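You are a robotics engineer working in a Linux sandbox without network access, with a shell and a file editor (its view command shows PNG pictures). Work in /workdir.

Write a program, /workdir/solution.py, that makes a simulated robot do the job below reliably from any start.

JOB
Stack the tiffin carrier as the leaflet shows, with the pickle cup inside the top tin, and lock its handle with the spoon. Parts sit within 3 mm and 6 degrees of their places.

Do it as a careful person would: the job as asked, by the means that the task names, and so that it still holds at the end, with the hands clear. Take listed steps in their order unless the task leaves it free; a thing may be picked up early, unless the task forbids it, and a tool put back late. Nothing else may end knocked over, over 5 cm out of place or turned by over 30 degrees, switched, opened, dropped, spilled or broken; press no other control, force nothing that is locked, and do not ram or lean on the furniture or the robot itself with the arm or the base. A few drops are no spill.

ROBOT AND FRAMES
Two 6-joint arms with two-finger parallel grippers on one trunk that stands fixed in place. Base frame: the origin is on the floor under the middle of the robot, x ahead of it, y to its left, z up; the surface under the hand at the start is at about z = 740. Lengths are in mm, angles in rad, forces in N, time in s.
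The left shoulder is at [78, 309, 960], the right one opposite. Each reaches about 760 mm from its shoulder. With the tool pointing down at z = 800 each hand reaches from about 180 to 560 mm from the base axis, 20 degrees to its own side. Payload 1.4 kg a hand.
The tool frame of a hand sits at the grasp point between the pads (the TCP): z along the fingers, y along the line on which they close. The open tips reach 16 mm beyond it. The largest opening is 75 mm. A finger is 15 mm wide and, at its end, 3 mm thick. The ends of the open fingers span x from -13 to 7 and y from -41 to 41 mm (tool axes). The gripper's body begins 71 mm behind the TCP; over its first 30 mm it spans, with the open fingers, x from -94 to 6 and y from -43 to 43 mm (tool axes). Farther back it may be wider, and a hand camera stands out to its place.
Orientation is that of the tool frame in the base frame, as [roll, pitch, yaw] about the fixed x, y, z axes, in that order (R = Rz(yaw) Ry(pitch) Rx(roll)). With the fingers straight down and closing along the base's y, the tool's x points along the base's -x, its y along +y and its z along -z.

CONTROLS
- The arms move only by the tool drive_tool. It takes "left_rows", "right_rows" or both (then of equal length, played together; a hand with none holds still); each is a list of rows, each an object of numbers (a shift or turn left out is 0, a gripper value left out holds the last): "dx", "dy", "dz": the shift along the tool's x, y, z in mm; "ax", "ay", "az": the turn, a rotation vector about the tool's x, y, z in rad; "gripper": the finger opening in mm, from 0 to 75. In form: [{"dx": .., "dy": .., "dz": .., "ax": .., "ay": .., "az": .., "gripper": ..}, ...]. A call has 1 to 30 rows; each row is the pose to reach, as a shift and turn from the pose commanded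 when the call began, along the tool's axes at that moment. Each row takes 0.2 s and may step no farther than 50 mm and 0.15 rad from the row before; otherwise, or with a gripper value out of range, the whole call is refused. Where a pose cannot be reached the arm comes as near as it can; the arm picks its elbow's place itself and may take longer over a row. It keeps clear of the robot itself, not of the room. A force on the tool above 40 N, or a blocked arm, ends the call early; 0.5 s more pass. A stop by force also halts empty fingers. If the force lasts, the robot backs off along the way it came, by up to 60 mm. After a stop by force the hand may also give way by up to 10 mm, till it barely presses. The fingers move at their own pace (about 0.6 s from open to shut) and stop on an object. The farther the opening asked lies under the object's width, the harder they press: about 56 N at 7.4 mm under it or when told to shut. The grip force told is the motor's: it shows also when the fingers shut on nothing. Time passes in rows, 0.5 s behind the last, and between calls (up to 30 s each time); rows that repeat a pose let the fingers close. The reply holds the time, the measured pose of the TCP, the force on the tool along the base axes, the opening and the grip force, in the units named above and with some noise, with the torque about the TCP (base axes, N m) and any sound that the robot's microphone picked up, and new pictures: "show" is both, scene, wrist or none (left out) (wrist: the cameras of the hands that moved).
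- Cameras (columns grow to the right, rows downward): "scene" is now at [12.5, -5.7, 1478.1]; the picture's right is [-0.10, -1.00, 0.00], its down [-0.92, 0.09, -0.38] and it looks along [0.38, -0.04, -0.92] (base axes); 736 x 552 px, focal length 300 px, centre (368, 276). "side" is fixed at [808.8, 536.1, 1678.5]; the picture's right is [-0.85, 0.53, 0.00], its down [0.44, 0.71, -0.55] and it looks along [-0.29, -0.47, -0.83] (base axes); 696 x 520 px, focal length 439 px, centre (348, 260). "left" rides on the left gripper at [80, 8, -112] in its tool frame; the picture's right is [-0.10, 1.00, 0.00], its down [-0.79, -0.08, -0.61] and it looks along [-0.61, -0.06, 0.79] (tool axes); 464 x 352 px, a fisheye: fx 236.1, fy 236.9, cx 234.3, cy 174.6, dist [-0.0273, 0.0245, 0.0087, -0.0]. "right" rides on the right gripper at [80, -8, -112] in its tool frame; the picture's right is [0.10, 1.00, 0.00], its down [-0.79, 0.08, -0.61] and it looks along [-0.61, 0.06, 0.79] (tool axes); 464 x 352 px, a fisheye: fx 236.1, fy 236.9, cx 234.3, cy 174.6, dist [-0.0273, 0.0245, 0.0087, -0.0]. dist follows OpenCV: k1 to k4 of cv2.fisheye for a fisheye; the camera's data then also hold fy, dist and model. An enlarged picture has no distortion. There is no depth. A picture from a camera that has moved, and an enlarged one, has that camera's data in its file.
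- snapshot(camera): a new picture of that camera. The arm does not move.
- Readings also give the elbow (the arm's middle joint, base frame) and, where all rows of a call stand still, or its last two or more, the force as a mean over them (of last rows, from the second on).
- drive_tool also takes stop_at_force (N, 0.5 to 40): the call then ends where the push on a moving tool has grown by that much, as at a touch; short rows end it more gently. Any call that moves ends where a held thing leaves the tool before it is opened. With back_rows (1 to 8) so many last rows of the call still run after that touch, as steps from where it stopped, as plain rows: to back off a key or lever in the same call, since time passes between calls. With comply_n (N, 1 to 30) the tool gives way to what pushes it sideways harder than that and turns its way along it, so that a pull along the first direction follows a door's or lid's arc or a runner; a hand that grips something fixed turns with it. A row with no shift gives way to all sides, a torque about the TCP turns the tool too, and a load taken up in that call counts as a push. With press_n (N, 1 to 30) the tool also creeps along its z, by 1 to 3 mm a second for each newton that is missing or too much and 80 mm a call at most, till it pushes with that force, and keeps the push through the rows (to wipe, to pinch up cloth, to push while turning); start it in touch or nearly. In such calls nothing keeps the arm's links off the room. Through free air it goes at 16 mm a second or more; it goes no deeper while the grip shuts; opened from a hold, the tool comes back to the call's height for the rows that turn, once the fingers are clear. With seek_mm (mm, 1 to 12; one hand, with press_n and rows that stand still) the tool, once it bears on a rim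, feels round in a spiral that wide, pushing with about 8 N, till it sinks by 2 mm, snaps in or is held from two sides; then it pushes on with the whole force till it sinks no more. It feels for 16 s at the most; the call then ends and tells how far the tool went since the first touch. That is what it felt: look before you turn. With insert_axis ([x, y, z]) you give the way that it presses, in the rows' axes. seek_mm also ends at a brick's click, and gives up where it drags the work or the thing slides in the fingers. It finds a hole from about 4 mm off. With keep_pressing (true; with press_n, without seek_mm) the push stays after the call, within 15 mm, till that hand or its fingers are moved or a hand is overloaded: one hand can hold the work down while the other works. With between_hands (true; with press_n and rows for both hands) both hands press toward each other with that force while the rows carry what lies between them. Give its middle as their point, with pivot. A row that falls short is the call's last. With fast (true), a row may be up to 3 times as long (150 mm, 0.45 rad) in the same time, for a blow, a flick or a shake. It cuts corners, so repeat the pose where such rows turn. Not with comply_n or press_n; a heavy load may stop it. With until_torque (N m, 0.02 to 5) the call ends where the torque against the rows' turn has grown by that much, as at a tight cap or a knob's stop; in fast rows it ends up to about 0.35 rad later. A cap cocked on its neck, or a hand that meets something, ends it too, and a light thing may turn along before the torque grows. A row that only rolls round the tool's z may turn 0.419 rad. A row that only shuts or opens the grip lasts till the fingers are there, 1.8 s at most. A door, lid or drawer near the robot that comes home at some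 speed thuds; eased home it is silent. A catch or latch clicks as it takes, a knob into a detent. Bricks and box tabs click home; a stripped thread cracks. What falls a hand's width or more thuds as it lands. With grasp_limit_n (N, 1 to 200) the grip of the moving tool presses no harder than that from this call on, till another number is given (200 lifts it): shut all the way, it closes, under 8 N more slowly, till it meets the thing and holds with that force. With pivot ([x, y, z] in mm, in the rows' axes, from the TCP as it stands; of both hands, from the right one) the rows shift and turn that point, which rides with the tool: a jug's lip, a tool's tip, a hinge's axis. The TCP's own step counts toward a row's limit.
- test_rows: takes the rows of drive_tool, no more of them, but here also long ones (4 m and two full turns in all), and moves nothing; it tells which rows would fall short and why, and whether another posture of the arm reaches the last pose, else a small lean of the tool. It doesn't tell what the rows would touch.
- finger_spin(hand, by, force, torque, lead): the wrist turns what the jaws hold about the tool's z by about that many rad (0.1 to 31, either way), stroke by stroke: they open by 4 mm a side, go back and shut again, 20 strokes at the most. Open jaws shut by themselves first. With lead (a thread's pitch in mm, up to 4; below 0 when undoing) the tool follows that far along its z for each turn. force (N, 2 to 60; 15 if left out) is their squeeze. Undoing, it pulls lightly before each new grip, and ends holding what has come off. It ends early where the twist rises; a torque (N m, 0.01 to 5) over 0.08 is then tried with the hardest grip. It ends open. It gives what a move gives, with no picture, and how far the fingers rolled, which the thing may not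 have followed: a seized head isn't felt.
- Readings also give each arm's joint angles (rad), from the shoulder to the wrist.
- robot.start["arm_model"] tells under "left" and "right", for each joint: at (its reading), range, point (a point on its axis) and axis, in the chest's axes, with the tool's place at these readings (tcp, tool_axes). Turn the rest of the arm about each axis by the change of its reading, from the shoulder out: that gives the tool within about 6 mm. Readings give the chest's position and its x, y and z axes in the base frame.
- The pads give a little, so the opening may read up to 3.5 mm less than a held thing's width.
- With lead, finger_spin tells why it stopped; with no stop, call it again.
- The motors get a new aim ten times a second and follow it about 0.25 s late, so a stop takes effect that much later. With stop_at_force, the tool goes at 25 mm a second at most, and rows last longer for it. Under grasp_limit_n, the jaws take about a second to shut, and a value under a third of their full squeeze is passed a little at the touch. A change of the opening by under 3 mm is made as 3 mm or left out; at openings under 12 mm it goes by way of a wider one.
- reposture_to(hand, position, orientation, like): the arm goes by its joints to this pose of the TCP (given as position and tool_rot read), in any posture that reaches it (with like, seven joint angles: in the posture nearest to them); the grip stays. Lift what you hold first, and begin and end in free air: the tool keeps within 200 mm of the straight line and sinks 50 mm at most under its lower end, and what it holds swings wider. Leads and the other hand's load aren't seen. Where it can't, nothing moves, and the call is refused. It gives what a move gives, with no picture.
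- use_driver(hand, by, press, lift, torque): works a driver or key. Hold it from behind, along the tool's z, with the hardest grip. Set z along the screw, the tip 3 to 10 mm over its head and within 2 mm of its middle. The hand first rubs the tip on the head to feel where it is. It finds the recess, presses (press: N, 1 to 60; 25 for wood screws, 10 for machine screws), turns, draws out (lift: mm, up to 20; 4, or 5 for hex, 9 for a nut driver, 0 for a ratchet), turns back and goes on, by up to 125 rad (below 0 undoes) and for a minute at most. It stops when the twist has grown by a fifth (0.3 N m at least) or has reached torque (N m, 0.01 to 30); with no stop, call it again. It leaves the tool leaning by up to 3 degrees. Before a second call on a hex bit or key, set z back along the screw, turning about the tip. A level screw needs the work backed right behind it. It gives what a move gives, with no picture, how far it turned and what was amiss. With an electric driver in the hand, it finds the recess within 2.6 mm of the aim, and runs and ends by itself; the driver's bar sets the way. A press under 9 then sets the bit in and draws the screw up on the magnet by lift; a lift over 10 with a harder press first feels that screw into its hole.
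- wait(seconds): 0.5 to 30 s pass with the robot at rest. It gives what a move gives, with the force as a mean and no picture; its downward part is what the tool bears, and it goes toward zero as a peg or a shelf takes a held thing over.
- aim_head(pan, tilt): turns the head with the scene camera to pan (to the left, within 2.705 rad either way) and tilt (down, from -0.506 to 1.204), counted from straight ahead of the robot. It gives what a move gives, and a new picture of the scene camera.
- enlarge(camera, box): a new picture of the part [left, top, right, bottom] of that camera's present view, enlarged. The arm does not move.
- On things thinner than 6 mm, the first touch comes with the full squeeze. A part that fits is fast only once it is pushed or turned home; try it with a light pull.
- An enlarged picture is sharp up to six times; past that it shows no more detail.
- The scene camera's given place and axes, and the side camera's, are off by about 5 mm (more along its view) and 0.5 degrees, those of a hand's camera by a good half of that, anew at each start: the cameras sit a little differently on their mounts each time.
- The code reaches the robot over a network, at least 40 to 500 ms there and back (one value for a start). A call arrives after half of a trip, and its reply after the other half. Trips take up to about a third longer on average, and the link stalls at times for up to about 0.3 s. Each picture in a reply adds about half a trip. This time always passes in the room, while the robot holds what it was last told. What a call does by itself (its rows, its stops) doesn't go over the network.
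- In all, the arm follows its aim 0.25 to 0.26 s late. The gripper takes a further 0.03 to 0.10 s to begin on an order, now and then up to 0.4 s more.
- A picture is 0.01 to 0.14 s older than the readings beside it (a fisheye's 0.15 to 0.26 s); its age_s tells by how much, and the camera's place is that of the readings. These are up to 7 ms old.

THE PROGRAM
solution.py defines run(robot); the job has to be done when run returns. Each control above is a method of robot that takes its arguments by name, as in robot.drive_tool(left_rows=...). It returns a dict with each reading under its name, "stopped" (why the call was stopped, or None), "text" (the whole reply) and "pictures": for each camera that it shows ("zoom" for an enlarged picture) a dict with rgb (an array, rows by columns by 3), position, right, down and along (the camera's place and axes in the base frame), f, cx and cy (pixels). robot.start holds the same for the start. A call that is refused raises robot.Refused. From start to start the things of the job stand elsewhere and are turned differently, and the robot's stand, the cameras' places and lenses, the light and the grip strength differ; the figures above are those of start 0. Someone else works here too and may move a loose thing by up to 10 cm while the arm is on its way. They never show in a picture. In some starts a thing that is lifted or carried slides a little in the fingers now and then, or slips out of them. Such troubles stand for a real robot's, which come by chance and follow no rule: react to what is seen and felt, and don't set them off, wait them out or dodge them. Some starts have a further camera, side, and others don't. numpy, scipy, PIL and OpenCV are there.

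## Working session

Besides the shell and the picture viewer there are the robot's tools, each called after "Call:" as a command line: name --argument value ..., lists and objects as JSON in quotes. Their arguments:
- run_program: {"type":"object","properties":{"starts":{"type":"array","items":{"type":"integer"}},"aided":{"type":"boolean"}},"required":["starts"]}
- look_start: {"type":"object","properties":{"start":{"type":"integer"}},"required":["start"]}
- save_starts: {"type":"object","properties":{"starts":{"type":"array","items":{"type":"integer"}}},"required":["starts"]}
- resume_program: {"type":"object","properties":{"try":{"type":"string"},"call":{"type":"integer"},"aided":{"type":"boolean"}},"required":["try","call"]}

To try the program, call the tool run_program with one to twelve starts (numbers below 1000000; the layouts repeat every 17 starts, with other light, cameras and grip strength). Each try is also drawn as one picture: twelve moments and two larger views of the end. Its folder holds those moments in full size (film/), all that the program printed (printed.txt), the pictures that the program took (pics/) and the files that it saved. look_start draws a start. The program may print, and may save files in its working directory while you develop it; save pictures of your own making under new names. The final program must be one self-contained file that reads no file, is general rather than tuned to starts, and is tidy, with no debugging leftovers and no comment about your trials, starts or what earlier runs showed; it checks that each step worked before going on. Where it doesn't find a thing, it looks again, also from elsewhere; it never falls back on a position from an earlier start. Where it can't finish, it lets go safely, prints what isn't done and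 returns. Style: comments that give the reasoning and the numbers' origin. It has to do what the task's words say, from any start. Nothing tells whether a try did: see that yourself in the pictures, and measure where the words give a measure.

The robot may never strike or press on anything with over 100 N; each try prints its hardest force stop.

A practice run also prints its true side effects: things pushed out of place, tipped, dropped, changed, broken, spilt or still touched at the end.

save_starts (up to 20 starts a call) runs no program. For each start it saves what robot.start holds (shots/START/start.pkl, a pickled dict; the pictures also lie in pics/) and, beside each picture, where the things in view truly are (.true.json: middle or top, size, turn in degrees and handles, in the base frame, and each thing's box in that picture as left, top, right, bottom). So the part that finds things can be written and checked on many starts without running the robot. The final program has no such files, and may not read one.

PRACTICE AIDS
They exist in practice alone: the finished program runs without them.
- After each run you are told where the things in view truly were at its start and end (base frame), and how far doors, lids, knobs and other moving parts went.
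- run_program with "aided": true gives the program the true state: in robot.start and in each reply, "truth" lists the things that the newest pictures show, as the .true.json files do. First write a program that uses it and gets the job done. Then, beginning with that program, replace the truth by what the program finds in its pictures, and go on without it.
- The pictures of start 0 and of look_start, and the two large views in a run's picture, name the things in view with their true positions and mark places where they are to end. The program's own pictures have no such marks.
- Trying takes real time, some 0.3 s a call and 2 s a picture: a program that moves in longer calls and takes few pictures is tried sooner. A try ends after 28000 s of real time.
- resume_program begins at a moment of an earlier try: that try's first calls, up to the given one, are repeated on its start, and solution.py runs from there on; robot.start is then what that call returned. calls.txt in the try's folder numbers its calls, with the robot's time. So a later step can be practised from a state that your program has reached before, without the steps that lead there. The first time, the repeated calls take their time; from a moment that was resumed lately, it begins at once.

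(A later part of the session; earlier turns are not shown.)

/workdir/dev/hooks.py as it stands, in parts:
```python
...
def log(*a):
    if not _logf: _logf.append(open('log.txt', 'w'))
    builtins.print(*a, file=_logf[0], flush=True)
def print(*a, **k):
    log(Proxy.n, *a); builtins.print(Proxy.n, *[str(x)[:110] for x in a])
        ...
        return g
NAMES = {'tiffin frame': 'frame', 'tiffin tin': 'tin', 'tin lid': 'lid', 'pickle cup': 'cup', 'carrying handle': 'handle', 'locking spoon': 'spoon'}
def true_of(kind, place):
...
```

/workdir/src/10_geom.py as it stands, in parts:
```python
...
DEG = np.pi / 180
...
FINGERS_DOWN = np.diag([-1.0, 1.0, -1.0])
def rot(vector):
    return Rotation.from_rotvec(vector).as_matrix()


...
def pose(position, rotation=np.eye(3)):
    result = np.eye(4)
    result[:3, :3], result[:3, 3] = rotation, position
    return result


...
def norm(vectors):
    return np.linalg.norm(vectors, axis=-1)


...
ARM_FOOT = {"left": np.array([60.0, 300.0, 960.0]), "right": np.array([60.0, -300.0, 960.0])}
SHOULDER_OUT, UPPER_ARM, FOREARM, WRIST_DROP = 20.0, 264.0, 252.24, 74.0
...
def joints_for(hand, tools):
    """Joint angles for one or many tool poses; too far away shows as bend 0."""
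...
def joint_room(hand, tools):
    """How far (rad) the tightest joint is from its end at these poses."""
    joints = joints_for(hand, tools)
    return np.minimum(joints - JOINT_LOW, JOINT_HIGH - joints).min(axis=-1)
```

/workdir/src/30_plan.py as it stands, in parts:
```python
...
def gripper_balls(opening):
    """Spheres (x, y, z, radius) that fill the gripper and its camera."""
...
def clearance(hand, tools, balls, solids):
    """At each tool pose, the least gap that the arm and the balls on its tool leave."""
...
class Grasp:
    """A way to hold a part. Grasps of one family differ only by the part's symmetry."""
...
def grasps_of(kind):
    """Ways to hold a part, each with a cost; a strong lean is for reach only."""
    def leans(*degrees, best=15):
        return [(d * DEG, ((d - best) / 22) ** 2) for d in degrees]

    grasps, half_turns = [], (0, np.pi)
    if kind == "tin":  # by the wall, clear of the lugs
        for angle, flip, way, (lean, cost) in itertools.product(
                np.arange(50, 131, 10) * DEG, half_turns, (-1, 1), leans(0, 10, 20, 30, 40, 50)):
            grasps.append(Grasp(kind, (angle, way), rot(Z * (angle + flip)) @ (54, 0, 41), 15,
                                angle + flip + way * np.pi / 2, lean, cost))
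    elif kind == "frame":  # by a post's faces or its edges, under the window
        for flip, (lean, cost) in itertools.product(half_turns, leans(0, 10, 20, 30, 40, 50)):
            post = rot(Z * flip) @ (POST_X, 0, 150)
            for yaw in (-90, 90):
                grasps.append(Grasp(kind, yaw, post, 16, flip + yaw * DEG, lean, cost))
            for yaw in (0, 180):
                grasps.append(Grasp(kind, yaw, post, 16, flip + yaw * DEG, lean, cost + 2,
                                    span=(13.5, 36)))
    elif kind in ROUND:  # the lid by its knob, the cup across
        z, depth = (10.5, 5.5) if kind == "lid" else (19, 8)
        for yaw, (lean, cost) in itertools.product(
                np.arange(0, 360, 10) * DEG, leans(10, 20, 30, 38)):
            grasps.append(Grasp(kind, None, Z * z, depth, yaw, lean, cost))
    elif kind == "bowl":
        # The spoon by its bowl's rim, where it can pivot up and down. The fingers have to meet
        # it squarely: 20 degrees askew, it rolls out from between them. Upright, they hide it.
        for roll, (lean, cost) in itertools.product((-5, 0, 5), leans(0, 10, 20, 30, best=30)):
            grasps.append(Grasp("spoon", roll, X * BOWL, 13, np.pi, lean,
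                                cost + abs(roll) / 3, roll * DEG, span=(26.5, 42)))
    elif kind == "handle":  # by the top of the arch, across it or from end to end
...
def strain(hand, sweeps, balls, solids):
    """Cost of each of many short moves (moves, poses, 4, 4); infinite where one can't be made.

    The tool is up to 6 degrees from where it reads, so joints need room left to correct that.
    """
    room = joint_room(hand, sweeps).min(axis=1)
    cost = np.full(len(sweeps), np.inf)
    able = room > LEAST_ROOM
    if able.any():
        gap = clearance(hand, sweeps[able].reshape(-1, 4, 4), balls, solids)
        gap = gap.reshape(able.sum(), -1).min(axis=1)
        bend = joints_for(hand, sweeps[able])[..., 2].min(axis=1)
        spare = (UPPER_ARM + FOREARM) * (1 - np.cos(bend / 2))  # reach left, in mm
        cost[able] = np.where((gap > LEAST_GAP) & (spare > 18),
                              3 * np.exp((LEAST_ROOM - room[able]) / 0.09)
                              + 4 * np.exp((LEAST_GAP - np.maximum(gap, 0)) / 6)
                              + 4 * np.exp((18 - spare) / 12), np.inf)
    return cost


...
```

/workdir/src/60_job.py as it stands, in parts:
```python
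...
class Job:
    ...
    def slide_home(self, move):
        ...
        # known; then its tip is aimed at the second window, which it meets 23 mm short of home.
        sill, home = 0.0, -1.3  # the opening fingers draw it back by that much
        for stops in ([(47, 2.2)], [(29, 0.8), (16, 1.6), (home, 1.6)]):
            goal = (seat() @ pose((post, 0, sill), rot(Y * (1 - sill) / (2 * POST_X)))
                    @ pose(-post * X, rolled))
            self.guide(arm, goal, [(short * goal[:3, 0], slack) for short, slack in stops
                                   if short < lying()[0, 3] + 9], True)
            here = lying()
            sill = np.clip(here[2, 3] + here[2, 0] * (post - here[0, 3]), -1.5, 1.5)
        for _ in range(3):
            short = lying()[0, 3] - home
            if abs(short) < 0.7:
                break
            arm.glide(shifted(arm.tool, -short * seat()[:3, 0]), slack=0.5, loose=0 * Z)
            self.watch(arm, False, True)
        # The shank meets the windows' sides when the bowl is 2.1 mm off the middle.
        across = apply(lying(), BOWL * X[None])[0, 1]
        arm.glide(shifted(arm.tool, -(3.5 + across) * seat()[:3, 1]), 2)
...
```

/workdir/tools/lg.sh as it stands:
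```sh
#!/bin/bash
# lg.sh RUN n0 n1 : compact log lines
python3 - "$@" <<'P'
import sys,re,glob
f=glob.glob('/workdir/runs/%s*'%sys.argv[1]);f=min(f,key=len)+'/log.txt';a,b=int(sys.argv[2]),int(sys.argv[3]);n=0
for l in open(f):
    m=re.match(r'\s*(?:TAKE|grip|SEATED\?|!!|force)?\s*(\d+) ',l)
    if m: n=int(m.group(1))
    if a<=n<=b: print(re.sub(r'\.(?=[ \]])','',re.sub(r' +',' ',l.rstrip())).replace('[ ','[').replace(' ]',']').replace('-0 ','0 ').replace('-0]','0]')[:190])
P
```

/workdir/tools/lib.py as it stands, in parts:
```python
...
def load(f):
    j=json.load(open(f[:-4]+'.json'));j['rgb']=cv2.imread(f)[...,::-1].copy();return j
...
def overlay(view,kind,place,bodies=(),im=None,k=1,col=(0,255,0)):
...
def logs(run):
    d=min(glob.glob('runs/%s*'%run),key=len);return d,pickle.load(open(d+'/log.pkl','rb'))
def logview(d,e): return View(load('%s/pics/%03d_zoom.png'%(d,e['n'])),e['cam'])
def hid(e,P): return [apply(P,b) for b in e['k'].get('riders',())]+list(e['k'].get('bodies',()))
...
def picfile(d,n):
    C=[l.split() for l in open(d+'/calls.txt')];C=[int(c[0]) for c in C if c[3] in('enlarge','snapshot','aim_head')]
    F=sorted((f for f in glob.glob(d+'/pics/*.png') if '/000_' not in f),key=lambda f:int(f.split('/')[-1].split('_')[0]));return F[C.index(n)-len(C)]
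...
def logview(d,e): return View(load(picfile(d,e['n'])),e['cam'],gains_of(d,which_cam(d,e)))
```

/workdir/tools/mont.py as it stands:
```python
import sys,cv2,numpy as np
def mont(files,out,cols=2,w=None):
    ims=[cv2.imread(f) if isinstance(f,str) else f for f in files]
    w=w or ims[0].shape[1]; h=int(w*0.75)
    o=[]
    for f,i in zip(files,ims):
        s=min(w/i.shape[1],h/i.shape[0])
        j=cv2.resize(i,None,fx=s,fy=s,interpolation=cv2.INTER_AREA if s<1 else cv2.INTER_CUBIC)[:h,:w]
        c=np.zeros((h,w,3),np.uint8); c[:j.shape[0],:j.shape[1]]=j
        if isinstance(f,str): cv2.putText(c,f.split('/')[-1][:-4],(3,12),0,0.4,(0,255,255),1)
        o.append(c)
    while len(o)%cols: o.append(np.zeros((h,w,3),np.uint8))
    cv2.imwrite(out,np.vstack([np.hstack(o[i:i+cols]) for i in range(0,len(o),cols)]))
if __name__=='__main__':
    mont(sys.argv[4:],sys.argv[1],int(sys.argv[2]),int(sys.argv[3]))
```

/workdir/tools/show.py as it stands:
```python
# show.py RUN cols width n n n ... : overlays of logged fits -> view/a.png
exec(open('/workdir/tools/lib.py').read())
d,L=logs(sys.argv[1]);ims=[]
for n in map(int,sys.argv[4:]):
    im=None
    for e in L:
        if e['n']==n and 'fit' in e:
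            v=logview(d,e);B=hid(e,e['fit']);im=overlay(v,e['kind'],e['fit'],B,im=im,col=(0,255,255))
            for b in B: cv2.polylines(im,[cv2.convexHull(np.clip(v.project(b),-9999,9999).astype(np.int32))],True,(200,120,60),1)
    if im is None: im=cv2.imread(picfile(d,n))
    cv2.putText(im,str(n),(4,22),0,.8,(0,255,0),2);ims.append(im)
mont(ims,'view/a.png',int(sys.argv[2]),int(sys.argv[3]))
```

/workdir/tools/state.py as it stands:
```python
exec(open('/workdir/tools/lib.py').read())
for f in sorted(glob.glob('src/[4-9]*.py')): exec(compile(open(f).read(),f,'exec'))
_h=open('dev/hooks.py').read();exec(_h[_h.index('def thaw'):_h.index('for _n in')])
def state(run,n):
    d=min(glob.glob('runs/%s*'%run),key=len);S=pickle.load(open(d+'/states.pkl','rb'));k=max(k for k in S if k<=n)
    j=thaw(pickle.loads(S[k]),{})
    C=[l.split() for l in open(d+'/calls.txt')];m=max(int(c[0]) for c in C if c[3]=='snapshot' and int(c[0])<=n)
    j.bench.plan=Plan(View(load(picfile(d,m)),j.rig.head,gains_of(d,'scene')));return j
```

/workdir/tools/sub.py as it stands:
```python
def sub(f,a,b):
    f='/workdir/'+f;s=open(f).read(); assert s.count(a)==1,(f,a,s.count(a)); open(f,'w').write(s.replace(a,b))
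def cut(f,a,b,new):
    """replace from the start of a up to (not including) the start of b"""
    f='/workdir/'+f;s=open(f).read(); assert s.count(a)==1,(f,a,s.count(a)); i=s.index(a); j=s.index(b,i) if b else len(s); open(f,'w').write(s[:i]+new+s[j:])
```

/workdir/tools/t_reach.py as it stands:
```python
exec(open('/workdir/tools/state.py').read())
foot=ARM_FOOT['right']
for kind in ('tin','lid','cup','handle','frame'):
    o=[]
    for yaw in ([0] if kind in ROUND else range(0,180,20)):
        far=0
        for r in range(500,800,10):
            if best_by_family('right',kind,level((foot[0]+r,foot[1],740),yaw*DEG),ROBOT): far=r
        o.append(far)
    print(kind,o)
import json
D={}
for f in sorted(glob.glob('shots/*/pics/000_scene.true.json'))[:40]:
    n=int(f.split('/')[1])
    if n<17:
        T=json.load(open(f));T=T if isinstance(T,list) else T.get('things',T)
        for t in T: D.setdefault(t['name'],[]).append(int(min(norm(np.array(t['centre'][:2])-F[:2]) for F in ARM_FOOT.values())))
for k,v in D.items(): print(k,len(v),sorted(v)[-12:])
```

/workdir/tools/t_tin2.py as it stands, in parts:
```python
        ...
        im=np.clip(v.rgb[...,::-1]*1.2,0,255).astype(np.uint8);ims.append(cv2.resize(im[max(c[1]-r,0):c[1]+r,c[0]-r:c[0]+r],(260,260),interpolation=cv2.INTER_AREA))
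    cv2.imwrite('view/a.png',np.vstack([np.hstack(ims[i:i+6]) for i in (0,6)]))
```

```bash
cd /workdir; cat > tools/t_cupb.py <<'E'
exec(open('/workdir/tools/lib.py').read())
import re
R=[]
for d in sorted(glob.glob('runs/04[0345]_*')):
    try: L=pickle.load(open(d+'/log.pkl','rb'))
    except: continue
    for m in re.finditer(r'SEATED\? (\d+) 5 cup \[([^\]]*)\].*\n\s+-> (\w+)',open(d+'/log.txt').read()):
        n=int(m[1]);est=np.array(m[2].split(),float)
        e=[e for e in L if e['n']==n and e.get('truth')]
        if not e: continue
        T=e[0]['truth'];c=[t for t in T if t['name']=='pickle cup'];f=[t for t in T if t['name']=='tiffin frame'];tin=[t for t in T if t['name']=='tiffin tin' and t['centre'][2]>850]
        if c and f and tin: R.append(np.r_[est[:2],np.subtract(c[0]['centre'],f[0]['centre'])[:2],np.subtract(c[0]['centre'],tin[0]['centre'])[:2],m[3]=='True'])
R=np.array(R);np.set_printoptions(precision=2)
print(len(R),'est',R[:,:2].mean(0),R[:,:2].std(0),'\ntrue-frame',R[:,2:4].mean(0),R[:,2:4].std(0),'\ntrue-tin',R[:,4:6].mean(0),R[:,4:6].std(0))
E=R[:,:2]-(R[:,2:4]+R[:,4:6])/2;print('err',E.mean(0),E.std(0));A=R[R[:,6]>0];print('accepted worst',np.sort(norm(A[:,2:4]))[-5:],np.sort(norm(A[:,4:6]))[-5:]);print(R[R[:,6]==0])
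E
python3 tools/t_cupb.py; tools/lg.sh 045_start117 560 592 | grep -v "spoon_in_posts\|watch frame" | cut -c1-150
```

```text
62 est [0.75 0.55] [0.55 1.01] 
true-frame [0.92 0.48] [0.65 1.12] 
true-tin [-0.03  0.5 ] [0.59 1.07]
err [0.3  0.06] [0.36 0.36]
accepted worst [2.   2.24 2.24 2.24 2.24] [2.   2.   2.   2.24 2.24]
[[ 0.1  2.1  1.   1.   0.   3.   0. ]
 [ 1.1  1.7  1.   3.   0.   2.   0. ]
 [ 0.9  1.7  1.   1.   0.   1.   0. ]
 [ 0.6 -2.1  0.  -3.   0.  -2.   0. ]
 [ 1.8 -0.5  1.  -1.   1.   0.   0. ]
 [ 1.8 -0.9  2.   0.   1.   0.   0. ]
 [ 1.7  0.6  2.   1.   1.   0.   0. ]
 [ 1.  -1.7  1.  -2.   0.  -2.   0. ]
 [ 1.   1.5  2.   2.   1.   1.   0. ]
 [ 0.1  2.1  0.   2.  -1.   2.   0. ]
 [ 1.6  2.1  2.   2.   0.   2.   0. ]
 [ 1.7 -1.   2.  -1.   0.  -1.   0. ]
 [ 1.1  1.5  1.   1.   0.   1.   0. ]
 [ 0.9  2.4  1.   2.   0.   2.   0. ]
 [ 1.7  0.4  2.   0.   1.   0.   0. ]]
 560 watch spoon 0.73/0.30 [411.8 -117.6 896.2] t2.7 y-98 d[-0.7 0 0.1] r[-0.2 0 -0.7] F[3 2 0] T 416 -111 896 y-97 t2
 561 stereo spoon 0.69/0.33 [412.3 -117.7 895.6] t2.8 y-98 d[0.4 -0.1 -0.6] r[1 -0.2 0.8] F[3 2 0] T 416 -111 896 y-97 t2
 tip [-52 -0.5 -0.1] bowl [127 -0.9 -3] rot [2.8 0.9 -0.1] shown 80
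 566 watch spoon 0.69/0.28 [416.5 -100.3 895.6] t3.0 y-97 d[1.6 -1 0.1] r[0.3 -0.1 0.6] F[1 0 0] T 419 -93 896 y-97 t2
 567 stereo spoon 0.66/0.30 [415.7 -100.1 896.6] t2.6 y-98 d[-0.7 0.1 1] r[-1.1 0.1 -0.8] F[1 0 0] T 419 -93 896 y-97 t2
 tip [-69.9 1 -0.3] bowl [109.1 0.1 -1.1] rot [2.8 0.2 -0.3] shown 70
 571 watch spoon 0.69/0.28 [416.7 -99 896.1] t2.9 y-98 d[0.9 0.2 0.1] r[0.1 0 -0.5] F[5 3 0] T 420 -92 897 y-97 t3
 572 stereo spoon 0.67/0.29 [415.9 -99.1 897.2] t3.4 y-98 d[-0.7 -0.1 1.1] r[0.9 -0.1 0.7] F[5 3 0] T 420 -92 897 y-97 t3
 tip [-70.9 0.6 3.7] bowl [108 0.5 -3.3] rot [2.8 2.2 -0.1] shown 74
 575 watch spoon 0.65/0.26 [416.5 -99.4 896.2] t2.9 y-98 d[1 -0.8 0.1] r[0.1 0 -0.5] F[2 0 1] T 420 -92 897 y-98 t3
 576 stereo spoon 0.64/0.28 [416 -99.4 896.9] t3.1 y-98 d[-0.4 0 0.7] r[0.4 -0.1 0.3] F[2 0 1] T 420 -92 897 y-98 t3
 tip [-70.6 1.2 2.3] bowl [108.3 0.4 -2.8] rot [2.8 1.6 -0.3] shown 73
 577 watch spoon 0.69/0.29 [415.9 -99.5 896.9] t3.3 y-98 d[-0.1 -0.1 0] r[0.3 -0.1 0.3] F[2 0 1] T 420 -92 897 y-98 t3
 578 stereo spoon 0.65/0.28 [415.7 -99.5 897.2] t3.4 y-98 d[-0.2 0 0.3] r[0.1 0 0.1] F[2 0 1] T 420 -92 897 y-98 t3
 tip [-70.5 0.3 3.4] bowl [108.4 0.4 -3] rot [2.9 2.1 0] shown 75
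 581 watch spoon 0.68/0.28 [415.6 -98.7 896.4] t3.0 y-98 d[0.6 0.1 0.1] r[0.1 0 -0.2] F[-1 0 -2] T 419 -91 897 y-98 t3
 582 stereo spoon 0.65/0.28 [415.1 -98.7 897.1] t3.1 y-98 d[-0.5 0 0.7] r[0.2 0 0.2] F[-1 0 -2] T 419 -91 897 y-98 t3
 tip [-71.2 -0.2 2.7] bowl [107.7 -0.2 -2.6] rot [2.8 1.7 -0.1] shown 75
 584 watch spoon 0.68/0.27 [416.8 -99.7 895.8] t3.0 y-98 d[1.4 -0.5 0.2] r[0.2 0 -0.9] F[0 1 0] T 420 -93 897 y-98 t3
 585 stereo spoon 0.66/0.28 [416 -99.8 897] t3.5 y-98 d[-0.9 -0.1 1.2] r[1 -0.1 0.7] F[0 1 0] T 420 -93 897 y-98 t3
 tip [-70.2 0.8 3.9] bowl [108.7 0.4 -3.6] rot [2.8 2.4 -0.2] shown 74
585 Trying again: the spoon doesn't line up with its place
 grip 587 42 -> 42.1 shift [-5.7 -12.8 -7.1] skew [0.6 2.3 -1.6] sag [-1 -0.9 -6.9 3.4 -0.5 -0.9] F [-1.2 -0.1 -1.1]
 590 examine frame 0.80/0.57 [421.6 -50.5 739.9] t0.1 y-98 d[-0.1 0 0] r[0 0 -0.1] F[1 -2 0] T 426 -43 740 y83 t0
TAKE 591 t=1042 spoon right [414 -101.5 902.6] -> [419.2 -70.3 897.4] lean 30 cost 0.0 0
```

```bash
cd /workdir; cat > /tmp/t.py <<'E'
import re,glob,numpy as np
np.set_printoptions(precision=2,suppress=True,linewidth=170)
R=[]
for f in sorted(glob.glob('runs/04[0345]_*/log.txt')):
    for seg in open(f).read().split('TAKE')[1:]:
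        M=[(np.array(a.split(),float),np.array(b.split(),float)) for a,b in re.findall(r'tip \[([^\]]*)\] bowl \[([^\]]*)\]',seg)]
        if M and -58<M[0][0][0]<-40:
            S=[(a[0],np.interp(38.3,(a[0],b[0]),(a[2],b[2])),a[2]) for a,b in M]
            A=[s for x,s,_ in S if x>-60];B=[s for x,s,_ in S if -76<x<-66];C=[s for x,s,_ in S if x<-96]
            if A and B: R.append((A[-1],B[0],np.mean(B),np.mean(C) if C else 0,len(B),[t for x,s,t in S if -76<x<-66][-1]))
R=np.array(R);print(len(R),R.mean(0),R.std(0));print(np.corrcoef(R[:,:4].T)[0]);print('resid of first',(R[:,2]-np.clip(R[:,0],-1.5,1.5)).std(),(R[:,2]-np.clip(R[:,0],-1.5,1.5)).mean());print(np.polyfit(R[:,0],R[:,2],1));print(R[R[:,4]>2])
E
python3 /tmp/t.py
```

```text
43 [0.26 0.35 0.33 0.1  2.53 1.04] [0.62 0.67 0.5  0.81 1.53 0.66]
[1.   0.62 0.77 0.27]
resid of first 0.39709634312587916 0.06721400133092983
[0.61 0.17]
[[ 0.57  0.86  0.37 -0.65  4.    0.6 ]
 [-0.61 -0.56 -0.36 -0.92  6.    0.8 ]
 [ 0.97  0.38  0.39 -0.52  3.    0.4 ]
 [ 0.88 -0.33  0.3   0.83  3.    0.2 ]
 [ 0.27 -0.41  0.38 -0.44  6.    0.6 ]
 [-0.16  1.21 -0.09 -2.08  4.    1.  ]
 [-0.09  0.84  0.52  0.09  6.    2.6 ]
 [ 1.01  1.85  1.13 -0.16  3.    0.9 ]
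 [ 0.33  0.16  0.28  0.61  3.    0.6 ]
 [-0.06  0.32 -0.18 -0.49  3.    1.3 ]
 [ 0.59  1.45  1.33  0.7   6.    1.9 ]
 [-0.47 -0.44 -0.4   0.88  3.    0.8 ]
 [ 0.12  0.12  0.19  0.84  5.    1.2 ]
 [-1.56 -0.78 -0.64  0.    6.    3.9 ]]
```

```bash
cd /workdir; cat > /tmp/p.py <<'E'
exec(open('/workdir/tools/sub.py').read())
sub('src/60_job.py','''            sill = np.clip(here[2, 3] + here[2, 0] * (post - here[0, 3]), -1.5, 1.5)
''','''            # A third of what one look shows of it is noise.
            sill = np.clip(here[2, 3] + here[2, 0] * (post - here[0, 3]), -1.5, 2) * 2 / 3
''')
P='src/30_plan.py'
sub(P,'leans(0, 10, 20, 30, 40, 50)):\n            grasps.append(Grasp(kind, (angle','leans(0, 10, 20, 30, 40, 50, 60)):\n            grasps.append(Grasp(kind, (angle')
sub(P,'leans(10, 20, 30, 38)','leans(10, 20, 30, 38, 46)')
sub(P,'(spare > 18)','(spare > 6)')
E
python3 /tmp/p.py; python3 tools/t_reach.py | head -5;  python3 tools/show.py 045_start107 2 640 279 284; tools/lg.sh 045_start107 276 286 | cut -c1-150
```

```text
tin [690, 690, 690, 690, 680, 680, 690, 690, 690]
lid [670]
cup [670]
handle [650, 640, 620, 630, 650, 650, 630, 620, 640]
frame [730, 710, 670, 680, 680, 680, 680, 670, 710]
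TAKE 276 t=567 tin right [685 -95.4 740] -> [324 -274 740] lean 50 cost 12.5 [0.9 -1]
 grip 277 22 -> 21.6 shift [0 0 0] skew [0 0 0] sag [0.5 -0.4 -3.5 -1 -0.5 1.2] F [1.8 -1.5 0.1]
 279 sight_part tin 0.27/0.25 [671.1 -87.3 776.5] t3.7 y103 d[-13.8 8.2 36.5] r[-3.3 1.7 14.8] F[0 0 1] T 763 -69 740 y90 t0
279 Trying again: the tin isn't where it was
 282 examine frame 0.88/0.65 [411.3 -0.8 740] t0.2 y-93 d[0 0 0.1] r[0 0 0] F[1 0 0] T 408 1 740 y-92 t0
 283 examine tin 0.14/0.14 [415.4 -6.9 823.7] t6.1 y-95 d[3.7 -6.2 -14.1] r[-3.6 -5 -1.8] F[1 0 0] T 410 0 791 y88 t0
 284 examine tin 0.12/0.12 [395.1 -1.9 879.3] t3.4 y-74 d[-16.5 -1.3 19.5] r[-1.3 2.9 18.7] F[1 0 0] T 410 0 791 y88 t0
 286 examine tin 0.85/0.85 [763.6 -71.8 739.9] t0.0 y88 d[-1.4 1.2 -0.1] r[0 0 88.4] F[1 0 0] T 763 -69 740 y90 t0
286 Trying again: no tin is in view and in reach
```

View /workdir/runs/045_start107/film.png

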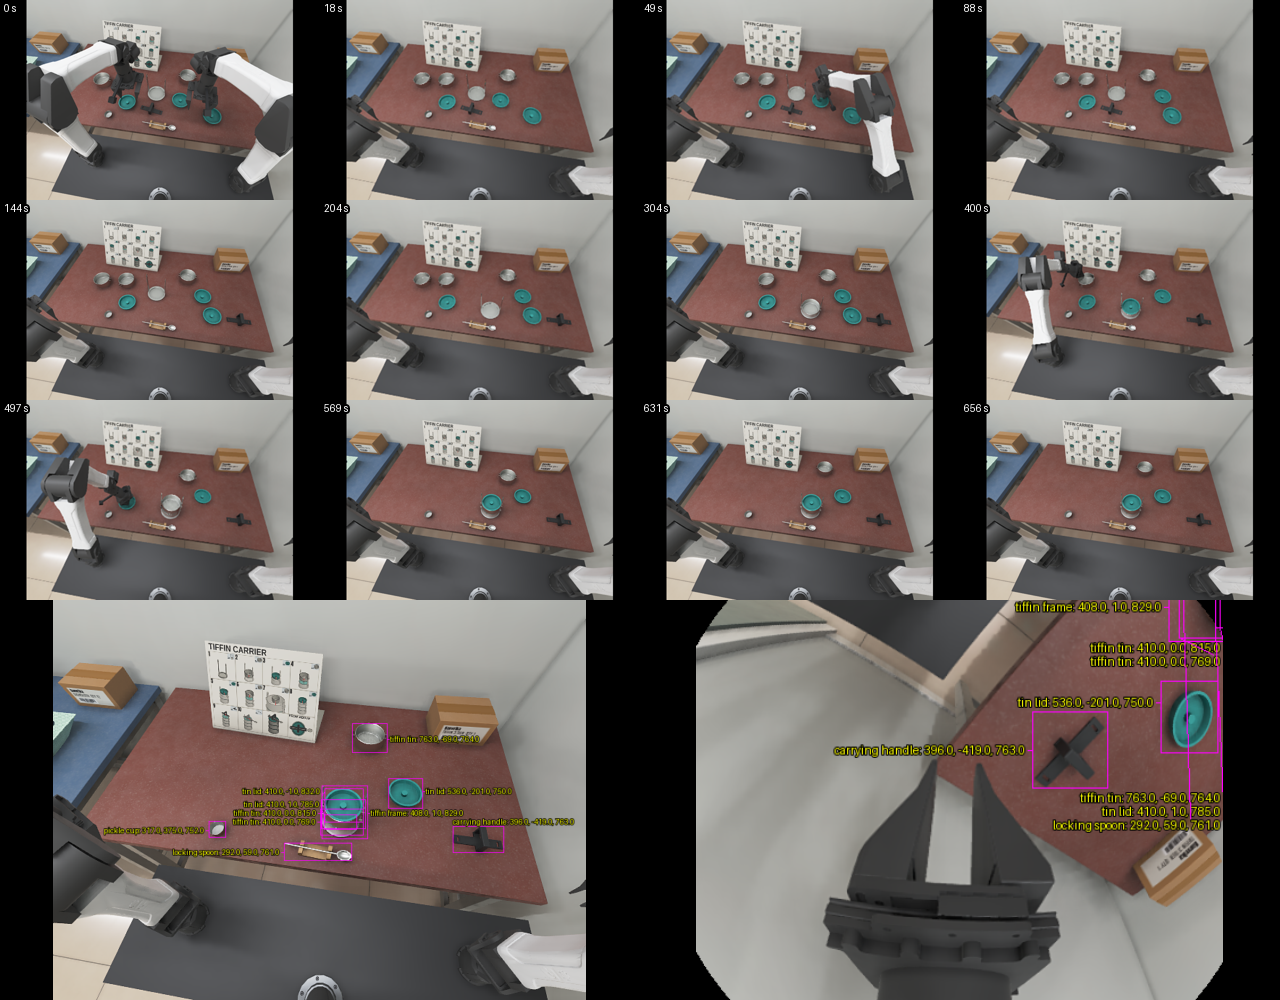

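```bash
cd /workdir; cat > /tmp/p.py <<'E'
exec(open('/workdir/tools/sub.py').read())
P='src/30_plan.py'
cut(P,'''        for angle, flip, way, (lean, cost) in itertools.product(''','''    elif kind == "frame":''','''        for angle, flip, way, (lean, cost) in itertools.product(
                np.arange(50, 131, 10) * DEG, half_turns, (-1, 1), leans(*range(0, 61, 10))):
            # At the strongest lean, only a shallow hold keeps the hand's camera off the table.
            z, depth, cost = (41, 15, cost) if lean < 55 * DEG else (44, 9, cost + 8)
            grasps.append(Grasp(kind, (angle, way), rot(Z * (angle + flip)) @ (54, 0, z), depth,
                                angle + flip + way * np.pi / 2, lean, cost))
''')
E
python3 /tmp/p.py; python3 tools/t_reach.py | head -1; cat > /tmp/t.py <<'E'
exec(open('/workdir/tools/state.py').read())
foot=ARM_FOOT['right']
# how far does the fingertip get at z=778 by lean and roll about the tool's z?
for lean in (40,50,60,70,80):
    o=[]
    for spin in (0,30,60,90):
        far=0
        for r in range(600,850,5):
            for sg in (1,-1):
                R=rot(Y*-lean*DEG)@FINGERS_DOWN@rot(Z*spin*DEG*sg)
                T=pose(foot*[1,1,0]+[r,0,778]-R@[0,0,16],R);J=joints_for('right',T)
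                if joint_room('right',T[None])[0]>0.1 and (UPPER_ARM+FOREARM)*(1-np.cos(J[2]/2))>6 and clearance('right',T[None],gripper_balls(0),[])[0]>5: far=r
        o.append(far)
    print(lean,o)
E
python3 /tmp/t.py
```

```text
tin [730, 730, 730, 730, 710, 710, 730, 730, 730]
40 [655, 660, 675, 690]
50 [695, 700, 710, 720]
60 [725, 730, 735, 745]
70 [0, 0, 755, 760]
80 [0, 0, 0, 760]
```

```bash
cd /workdir; cat > /tmp/p.py <<'E'
exec(open('/workdir/tools/sub.py').read())
sub('src/30_plan.py','+ 4 * np.exp((18 - spare) / 12), np.inf)','+ 4 * np.exp((18 - spare) / 12) + np.maximum(18 - spare, 0), np.inf)')
E
python3 /tmp/p.py
for f in runs/0{36,39,40,43,44,45}_*/log.txt; do if grep -q "slipped\|left the\|leaves" $f; then echo "== $f"; grep -B6 "Trying again.*\(slipped\|left the\|leaves\)" $f | sed 's/  */ /g' | grep -v "in hand\|sight_part" | cut -c1-140 | tail -5; fi; done; cat exp/e30.py
```

```text
== runs/040_start39/log.txt
 159 sight_load frame 0.83/0.72 [515.4 112.5 779.6] t1.7 y-100 d[ 0.6 0.4 -0.2] r[ 0.2 -0.2 0.8] F[ 5 -1 -3] T 515 110 778 y-101 t2
 161 sight_load frame 0.80/0.70 [401.8 5.1 773.7] t1.7 y-91 d[ 0.7 0.2 -5.4] r[ 0.1 -0.3 -0.1] F[ 2 0 -2] T 401 -1 776 y-91 t0
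 162 watch frame 0.93/0.77 [403. 0.3 775.7] t0.4 y-91 d[ 1.2 -4.8 2. ] r[-0.9 -1. -0.1] F[ 2 0 -2] T 401 -1 776 y-91 t0
 !! 163 stopped in row 7 (left hand): the held thing left the tool; the commanded pose is now the measured one ['stopped in row 7 (left hand
163 Trying again: the left arm was stopped: stopped in row 7 (left hand): the held thing left the tool; the commanded pose is now the measur
== runs/040_start48/log.txt
 107 sight_load frame 0.85/0.68 [529.7 97.9 773.8] t2.2 y-9 d[-0.2 0. -0.2] r[-0. 0. 0.] F[-5 3 -5] T 535 97 774 y-9 t2
 109 sight_load frame 0.76/0.68 [396.1 16.1 773.4] t5.0 y-91 d[ 0.4 9.1 -4.3] r[ 3.6 -0.2 -0. ] F[ 1 -1 -3] T 399 8 772 y-91 t5
 110 watch frame 0.94/0.81 [396.7 14.3 773.3] t5.1 y-90 d[ 0.5 -1.8 -0.1] r[ 0.2 -1.7 0.8] F[ 1 -1 -3] T 399 8 772 y-91 t5
 !! 111 stopped in row 9 (left hand): the held thing left the tool; the commanded pose is now the measured one ['stopped in row 9 (left hand
111 Trying again: the left arm was stopped: stopped in row 9 (left hand): the held thing left the tool; the commanded pose is now the measur
== runs/040_start50/log.txt
TAKE 166 t=289 tin left [494.4 392.7 740. ] -> [371. -0.2 791.3] lean 30 cost 3.9 [ 1.6 -1. ]
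 grip 180 0 -> 2.7 shift [-3.1 2.4 0.4] skew [-3. -2.5 -0.4] sag [ 0.4 -0.8 -1.7 -1.2 1.7 -0.5] F [-1.4 0.3 -0.1]
181 Trying again: the tin has slipped out
== runs/043_start86/log.txt
 grip 385 75 -> 75.0 shift [-0. 0. -0.] skew [-0. -0. 0.] sag [ 0.1 -3. -1.7 0.2 0.1 0.3] F [ 1.1 -2.7 1.5]
 grip 393 0 -> 63.3 shift [-6.4 2.3 2.8] skew [-1.5 -1.4 -0.9] sag [-0.3 -1.9 -2.3 2.2 0.3 -0.3] F [-2.5 0.4 1.1]
 !! 394 stopped in row 6 (right hand): the held thing left the tool; the commanded pose is now the measured one ['stopped in row 6 (right ha
394 Trying again: the right arm was stopped: stopped in row 6 (right hand): the held thing left the tool; the commanded pose is now the meas
== runs/044_start101/log.txt
 grip 201 0 -> 2.6 shift [ 1.6 -0.5 1. ] skew [-3.2 -2.3 -0.6] sag [-2.1 -2.1 -3.3 2.1 1.6 1.7] F [0.1 0.2 0.7]
 203 sight_load tin 0.89/0.67 [495.7 389.3 769. ] t0.4 y-83 d[ 0.3 -0.2 0.9] r[ 0.5 -0.8 -1.4] F[ 0 0 -2] T 492 387 769 y98 t0
 !! 204 stopped in row 9 (left hand): the held thing left the tool; the commanded pose is now the measured one ['heard: thud', 'stopped in r
204 Trying again: the left arm was stopped: stopped in row 9 (left hand): the held thing left the tool; the commanded pose is now the measur
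== runs/044_start102/log.txt
 grip 254 36 -> 36.5 shift [ 0. -0. -0.] skew [-0. 0. 0.] sag [-0.6 -2.5 -1.5 -2.3 5.1 -1.3] F [ 0.9 -1. 2.2]
 grip 264 0 -> 18.3 shift [ 5.1 6.7 -7.8] skew [-0.2 3. -0. ] sag [ 0.1 -2.4 -2.6 -2.2 2.2 3.1] F [ 0. -0.3 -0.2]
 !! 265 stopped in row 7 (right hand): the held thing left the tool; the commanded pose is now the measured one ['stopped in row 7 (right ha
265 Trying again: the right arm was stopped: stopped in row 7 (right hand): the held thing left the tool; the commanded pose is now the meas
== runs/045_start114/log.txt
SEATED? 206 3 lid [1.7 0.7 1.4] [-0. -1.2 -0. ]
 -> True
TAKE 207 t=436 tin left [617.8 34.2 740. ] -> [362.8 -0.7 837.8] lean 40 cost 2.8 [ 1.6 -1. ]
 grip 215 0 -> 3.0 shift [-5.8 0.6 -2.8] skew [ 2.6 1.9 -1.8] sag [-0.7 -2.5 -2.4 0.5 0.8 -0.7] F [-2.2 0.9 -0.6]
216 Trying again: the tin has slipped out

# practice: drop a lid, the cup and the spoon once each, to exercise the recovery
_play = Arm.play
DROPS = []
def _dropping(s, aims, opening=None, **o):
    if not DROPS:
        g = np.random.default_rng(int(abs(sum(s.rig.lenses['scene']['position'])) * 100))
        DROPS.append(dict(cup=int(g.integers(4, 13)), lid=int(g.integers(4, 16)), spoon=int(g.integers(4, 20))))
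        log('DROPS', DROPS)
    L = s.load
    if L and opening is None and L.kind in DROPS[0] and L.origin is not None:
        n = DROPS[0][L.kind] - getattr(L, 'rows', 0)
        L.rows = getattr(L, 'rows', 0) + len(aims)
        if n <= len(aims):
            del DROPS[0][L.kind]
            _play(s, aims[:max(n, 1)]); at = (s.tool @ L.in_hand)[:3, 3]
            _play(s, [s.aim] * 4, L.grasp.opening); _play(s, [s.aim] * 4, 0)
            log('DROPPED', Proxy.n, L.kind, at)
            return 'practice drop of %s from %.0f' % (L.kind, at[2] - TABLE)
    return _play(s, aims, opening, **o)
Arm.play = _dropping
```

```bash
cd /workdir
cat > tools/t_drop.py <<'E'
exec(open('/workdir/tools/state.py').read())
ims=[]
for d in sorted(sum((glob.glob('runs/'+g) for g in sys.argv[1:]),[])):
    try: L=pickle.load(open(d+'/log.pkl','rb'))
    except: continue
    seen=set();first=None
    for e in L:
        if 'fit' in e and e['kind'].startswith('spoon') and e.get('truth'):
            t=[t for t in e['truth'] if t['name']=='locking spoon']
            if not t: continue
            t=t[0];key=(*t['centre'],t['yaw'],t['tilt']);first=first or key
            if t['centre'][2]<800 and norm(np.subtract(key,first))>4 and norm(e['guess'][:2,3]-t['centre'][:2])<45 and e['a'][0]>15:
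                cam='head' if e['cam'][2,3]>1300 else e['who']
                if (key,cam) in seen: continue
                seen.add((key,cam));print(d[5:],e['n'],cam,key,'%.2f'%e['share'])
E
python3 tools/t_drop.py '041_*' 043_start83 044_start110
```

```text
041_start68 585 head (321.0, -97.0, 744.0, -92.0, 176) 0.68
041_start68 587 sight_part (321.0, -97.0, 744.0, -92.0, 176) 0.64
041_start68 774 head (317.0, -97.0, 744.0, -91.0, 176) 0.79
041_start68 776 sight_part (317.0, -97.0, 744.0, -91.0, 176) 0.62
041_start69 588 head (272.0, 88.0, 744.0, -102.0, 176) 0.77
041_start69 590 sight_part (272.0, 88.0, 744.0, -102.0, 176) 0.86
041_start69 632 head (270.0, 87.0, 744.0, -102.0, 176) 0.86
041_start69 634 sight_part (270.0, 87.0, 744.0, -102.0, 176) 0.84
041_start70 569 head (260.0, 99.0, 762.0, -95.0, 15) 0.81
041_start70 571 sight_part (260.0, 99.0, 762.0, -95.0, 15) 0.96
041_start71 610 head (235.0, -33.0, 757.0, -100.0, 9) 0.64
041_start71 612 sight_part (235.0, -33.0, 757.0, -100.0, 9) 0.86
041_start73 593 head (292.0, 46.0, 771.0, -94.0, 23) 0.62
041_start73 595 sight_part (292.0, 46.0, 771.0, -94.0, 23) 0.96
041_start79 556 head (240.0, 19.0, 756.0, -91.0, 172) 0.82
041_start79 558 sight_part (240.0, 19.0, 756.0, -91.0, 172) 0.78
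043_start83 646 examine (203.0, 44.0, 762.0, -113.0, 45) 0.48
043_start83 677 sight_part (203.0, 44.0, 762.0, -113.0, 45) 0.57
044_start110 539 examine (178.0, 205.0, 763.0, -87.0, 15) 0.73
044_start110 543 sight_part (178.0, 205.0, 763.0, -87.0, 15) 0.93
044_start110 571 examine (178.0, 204.0, 763.0, -88.0, 15) 0.77
044_start110 575 sight_part (178.0, 204.0, 763.0, -88.0, 15) 0.95
044_start110 602 examine (178.0, 204.0, 764.0, -88.0, 45) 0.63
044_start110 606 sight_part (178.0, 204.0, 764.0, -88.0, 45) 0.59
```

```bash
cd /workdir; cat > tools/showm.py <<'E'
# showm.py cols width RUN:n ... : overlays from several runs -> view/a.png
exec(open('/workdir/tools/lib.py').read())
ims=[]
for a in sys.argv[3:]:
    r,n=a.split(':');n=int(n);d,L=logs(r);im=None
    for e in L:
        if e['n']==n and 'fit' in e: im=overlay(logview(d,e),e['kind'],e['fit'],hid(e,e['fit']),col=(0,255,255))
    if im is None: im=cv2.imread(picfile(d,n))
    cv2.putText(im,a[4:],(4,22),0,.8,(0,255,0),2);ims.append(im)
mont(ims,'view/a.png',int(sys.argv[1]),int(sys.argv[2]))
E
python3 tools/showm.py 4 400 041_start68:585 041_start68:587 041_start70:569 041_start70:571 041_start71:610 041_start71:612 041_start73:593 041_start73:595 041_start79:556 041_start79:558 043_start83:646 044_start110:606; for r in 68:585:625 70:569:600 71:610:640 73:593:625; do IFS=: read a b c <<<$r; echo == $a; tools/lg.sh 041_start$a $b $c | grep -v "spoon_in_posts\|examine" | cut -c1-150 | head -12; done
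```

```text
== 68
TAKE 585 t=1065 spoon right [316.2 -91.3 744.5] -> [409.4 -69 898.7] lean 30 cost 2.7 [-7.5 -15]
 587 sight_part spoon 0.64/0.64 [320 -91.2 742.1] t2.2 y-96 d[3.8 0.1 -2.4] r[2.1 1.8 -2.5] F[-3 -1 1] T 321 -97 744 y-92 t176
 591 sight_part spoon 0.62/0.62 [314.4 -90.4 747.1] t1.1 y-93 d[-1.8 0.9 2.6] r[1 1.1 -0.3] F[0 0 0] T 321 -97 744 y-92 t176
 593 sight_part spoon 0.60/0.60 [316.3 -91.8 744.8] t1.1 y-93 d[0.1 -0.6 0.3] r[-0.1 -0.1 0.1] F[0 0 0] T 321 -97 744 y-92 t176
 598 sight_part spoon 0.57/0.57 [314.4 -89.9 743.6] t1.0 y-93 d[-1.7 1.4 -0.9] r[0 -0.3 0.2] F[-1 -1 8] T 321 -97 744 y-92 t176
 force 599 [1.2 -3.5 14] [320.2, -116.7, 759.9]
 603 sight_part spoon 0.54/0.54 [315.8 -91 744.7] t1.7 y-93 d[-0.4 0.3 0.2] r[0 1.3 0] F[-1 -4 11] T 321 -97 744 y-92 t176
 force 604 [-3.3 -4.4 12.6] [320.1, -116.6, 759.9]
 force 605 [0.3 -3.8 11.6] [320.2, -116.4, 760.1]
 force 606 [1 -4.1 12.8] [320.1, -116.5, 760.0]
 force 607 [1 -4.2 12.3] [320.2, -116.6, 760.1]
 608 sight_part spoon 0.57/0.57 [316.1 -91.1 744] t1.2 y-93 d[-0.1 0.2 -0.5] r[0 -0.8 0] F[1 -4 12] T 321 -97 744 y-92 t176
== 70
TAKE 569 t=935 spoon right [265.4 100.3 744.5] -> [370.8 -58.9 898.8] lean 10 cost 4.4 [-7.5 -15]
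 571 sight_part spoon 0.96/0.60 [258 108.4 759.7] t8.7 y-93 d[-7.4 8.1 15.2] r[8 5.1 6.9] F[-3 -4 0] T 260 99 762 y-95 t15
 574 sight_part spoon 0.88/0.88 [262.9 102.1 748.8] t2.7 y-99 d[-2.5 1.8 4.3] r[3.3 1.2 0.8] F[0 0 2] T 260 99 762 y-95 t15
574 Trying again: the spoon isn't where it was
TAKE 580 t=963 spoon right [265.4 100.3 744.5] -> [370.8 -58.9 898.9] lean 10 cost 5.9 [-7.5 -15]
 582 sight_part spoon 0.96/0.57 [258.4 108.1 762.3] t11.4 y-93 d[-6.9 7.8 17.8] r[10.3 6.5 6.6] F[-2 -5 0] T 260 99 762 y-95 t15
 585 sight_part spoon 0.89/0.89 [263.3 102.7 748.6] t2.3 y-99 d[-2.1 2.4 4.1] r[3.3 0.1 0.5] F[-1 -1 1] T 260 99 762 y-95 t15
585 Trying again: the spoon isn't where it was
TAKE 591 t=992 spoon right [265.4 100.3 744.5] -> [370.9 -58.9 898.9] lean 10 cost 7.4 [-7.5 -15]
 593 sight_part spoon 0.96/0.56 [258.2 108.3 762.1] t11.3 y-93 d[-7.1 8 17.6] r[10.3 6.3 6.6] F[-2 -4 0] T 260 99 762 y-95 t15
 596 sight_part spoon 0.89/0.89 [263.6 102.2 748.1] t1.7 y-99 d[-1.7 1.9 3.6] r[2.6 0.4 0.7] F[0 1 2] T 260 99 762 y-95 t15
596 Trying again: the spoon isn't where it was
== 71
TAKE 610 t=1058 spoon right [237.1 -31.7 761] -> [367.3 -71.7 898.6] lean 20 cost 2.6 [-7.5 -15]
 612 sight_part spoon 0.86/0.86 [236.7 -26.6 755.3] t6.7 y-96 d[-0.4 5.1 -5.7] r[5 8.7 6.8] F[1 -1 1] T 235 -33 757 y-100 t9
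 615 sight_part spoon 0.90/0.81 [229.3 -27 763] t9.9 y-101 d[-7.8 4.7 2] r[5.9 5.2 1.3] F[-2 -1 0] T 235 -33 757 y-100 t9
615 Trying again: the spoon isn't where it was
TAKE 621 t=1084 spoon right [237.1 -31.7 761] -> [367.2 -71.7 898.7] lean 20 cost 2.6 [-15 -45 -52.5]
 623 sight_part spoon 0.93/0.93 [236.1 -26.9 762.3] t8.7 y-96 d[-1 4.8 1.3] r[10.8 13.1 7.7] F[0 -1 1] T 235 -33 757 y-100 t9
623 Trying again: the spoon isn't where it was
TAKE 629 t=1108 spoon right [237.1 -31.7 761] -> [367.2 -71.7 898.7] lean 30 cost 2.7 [-15 -22.5]
 631 sight_part spoon 0.90/0.90 [237 -28 760.8] t8.3 y-96 d[-0.1 3.7 -0.2] r[10.4 12.9 7.5] F[0 -1 1] T 235 -33 757 y-100 t9
631 Trying again: the spoon isn't where it was
TAKE 637 t=1133 spoon right [237.1 -31.7 761] -> [367.2 -71.7 898.7] lean 30 cost 2.9 [-22.5 -30]
 639 sight_part spoon 0.93/0.93 [237.3 -28 760.9] t8.4 y-96 d[0.2 3.7 0] r[10.5 12.8 7.5] F[0 -1 1] T 235 -33 757 y-100 t9
== 73
TAKE 593 t=1086 spoon right [296.8 49.2 761] -> [398.7 -69.2 898.7] lean 30 cost 2.6 [-7.5 -15]
 595 sight_part spoon 0.96/0.66 [290 64.3 784.2] t21.6 y-88 d[-6.8 15.1 23.2] r[21 22.8 16.7] F[-2 -3 0] T 292 46 771 y-94 t23
595 Trying again: the spoon isn't where it was
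TAKE 601 t=1112 spoon right [296.8 49.2 761] -> [398.7 -69.2 898.8] lean 10 cost 3.1 [-7.5 -15]
 603 sight_part spoon 0.87/0.56 [292.2 68.4 769.5] t30.6 y-89 d[-4.6 19.2 8.5] r[11.3 -14.1 9.6] F[-2 -2 0] T 292 46 771 y-94 t23
603 Trying again: the spoon isn't where it was
TAKE 609 t=1139 spoon right [296.8 49.2 761] -> [398.7 -69.2 898.8] lean 20 cost 3.2 [-15 -22.5]
 611 sight_part spoon 0.96/0.54 [290.4 64.7 779] t20.3 y-87 d[-6.4 15.5 18] r[20 21.6 16.6] F[-2 -3 0] T 292 46 771 y-94 t23
611 Trying again: the spoon isn't where it was
TAKE 617 t=1166 spoon right [296.8 49.2 761] -> [398.6 -69.2 898.9] lean 20 cost 3.2 [-15 -45 -52.5]
 619 sight_part spoon 0.96/0.56 [290.8 65 777.9] t19.4 y-87 d[-6 15.8 16.9] r[19.3 21.1 16.3] F[-2 -3 0] T 292 46 771 y-94 t23
619 Trying again: the spoon isn't where it was
```

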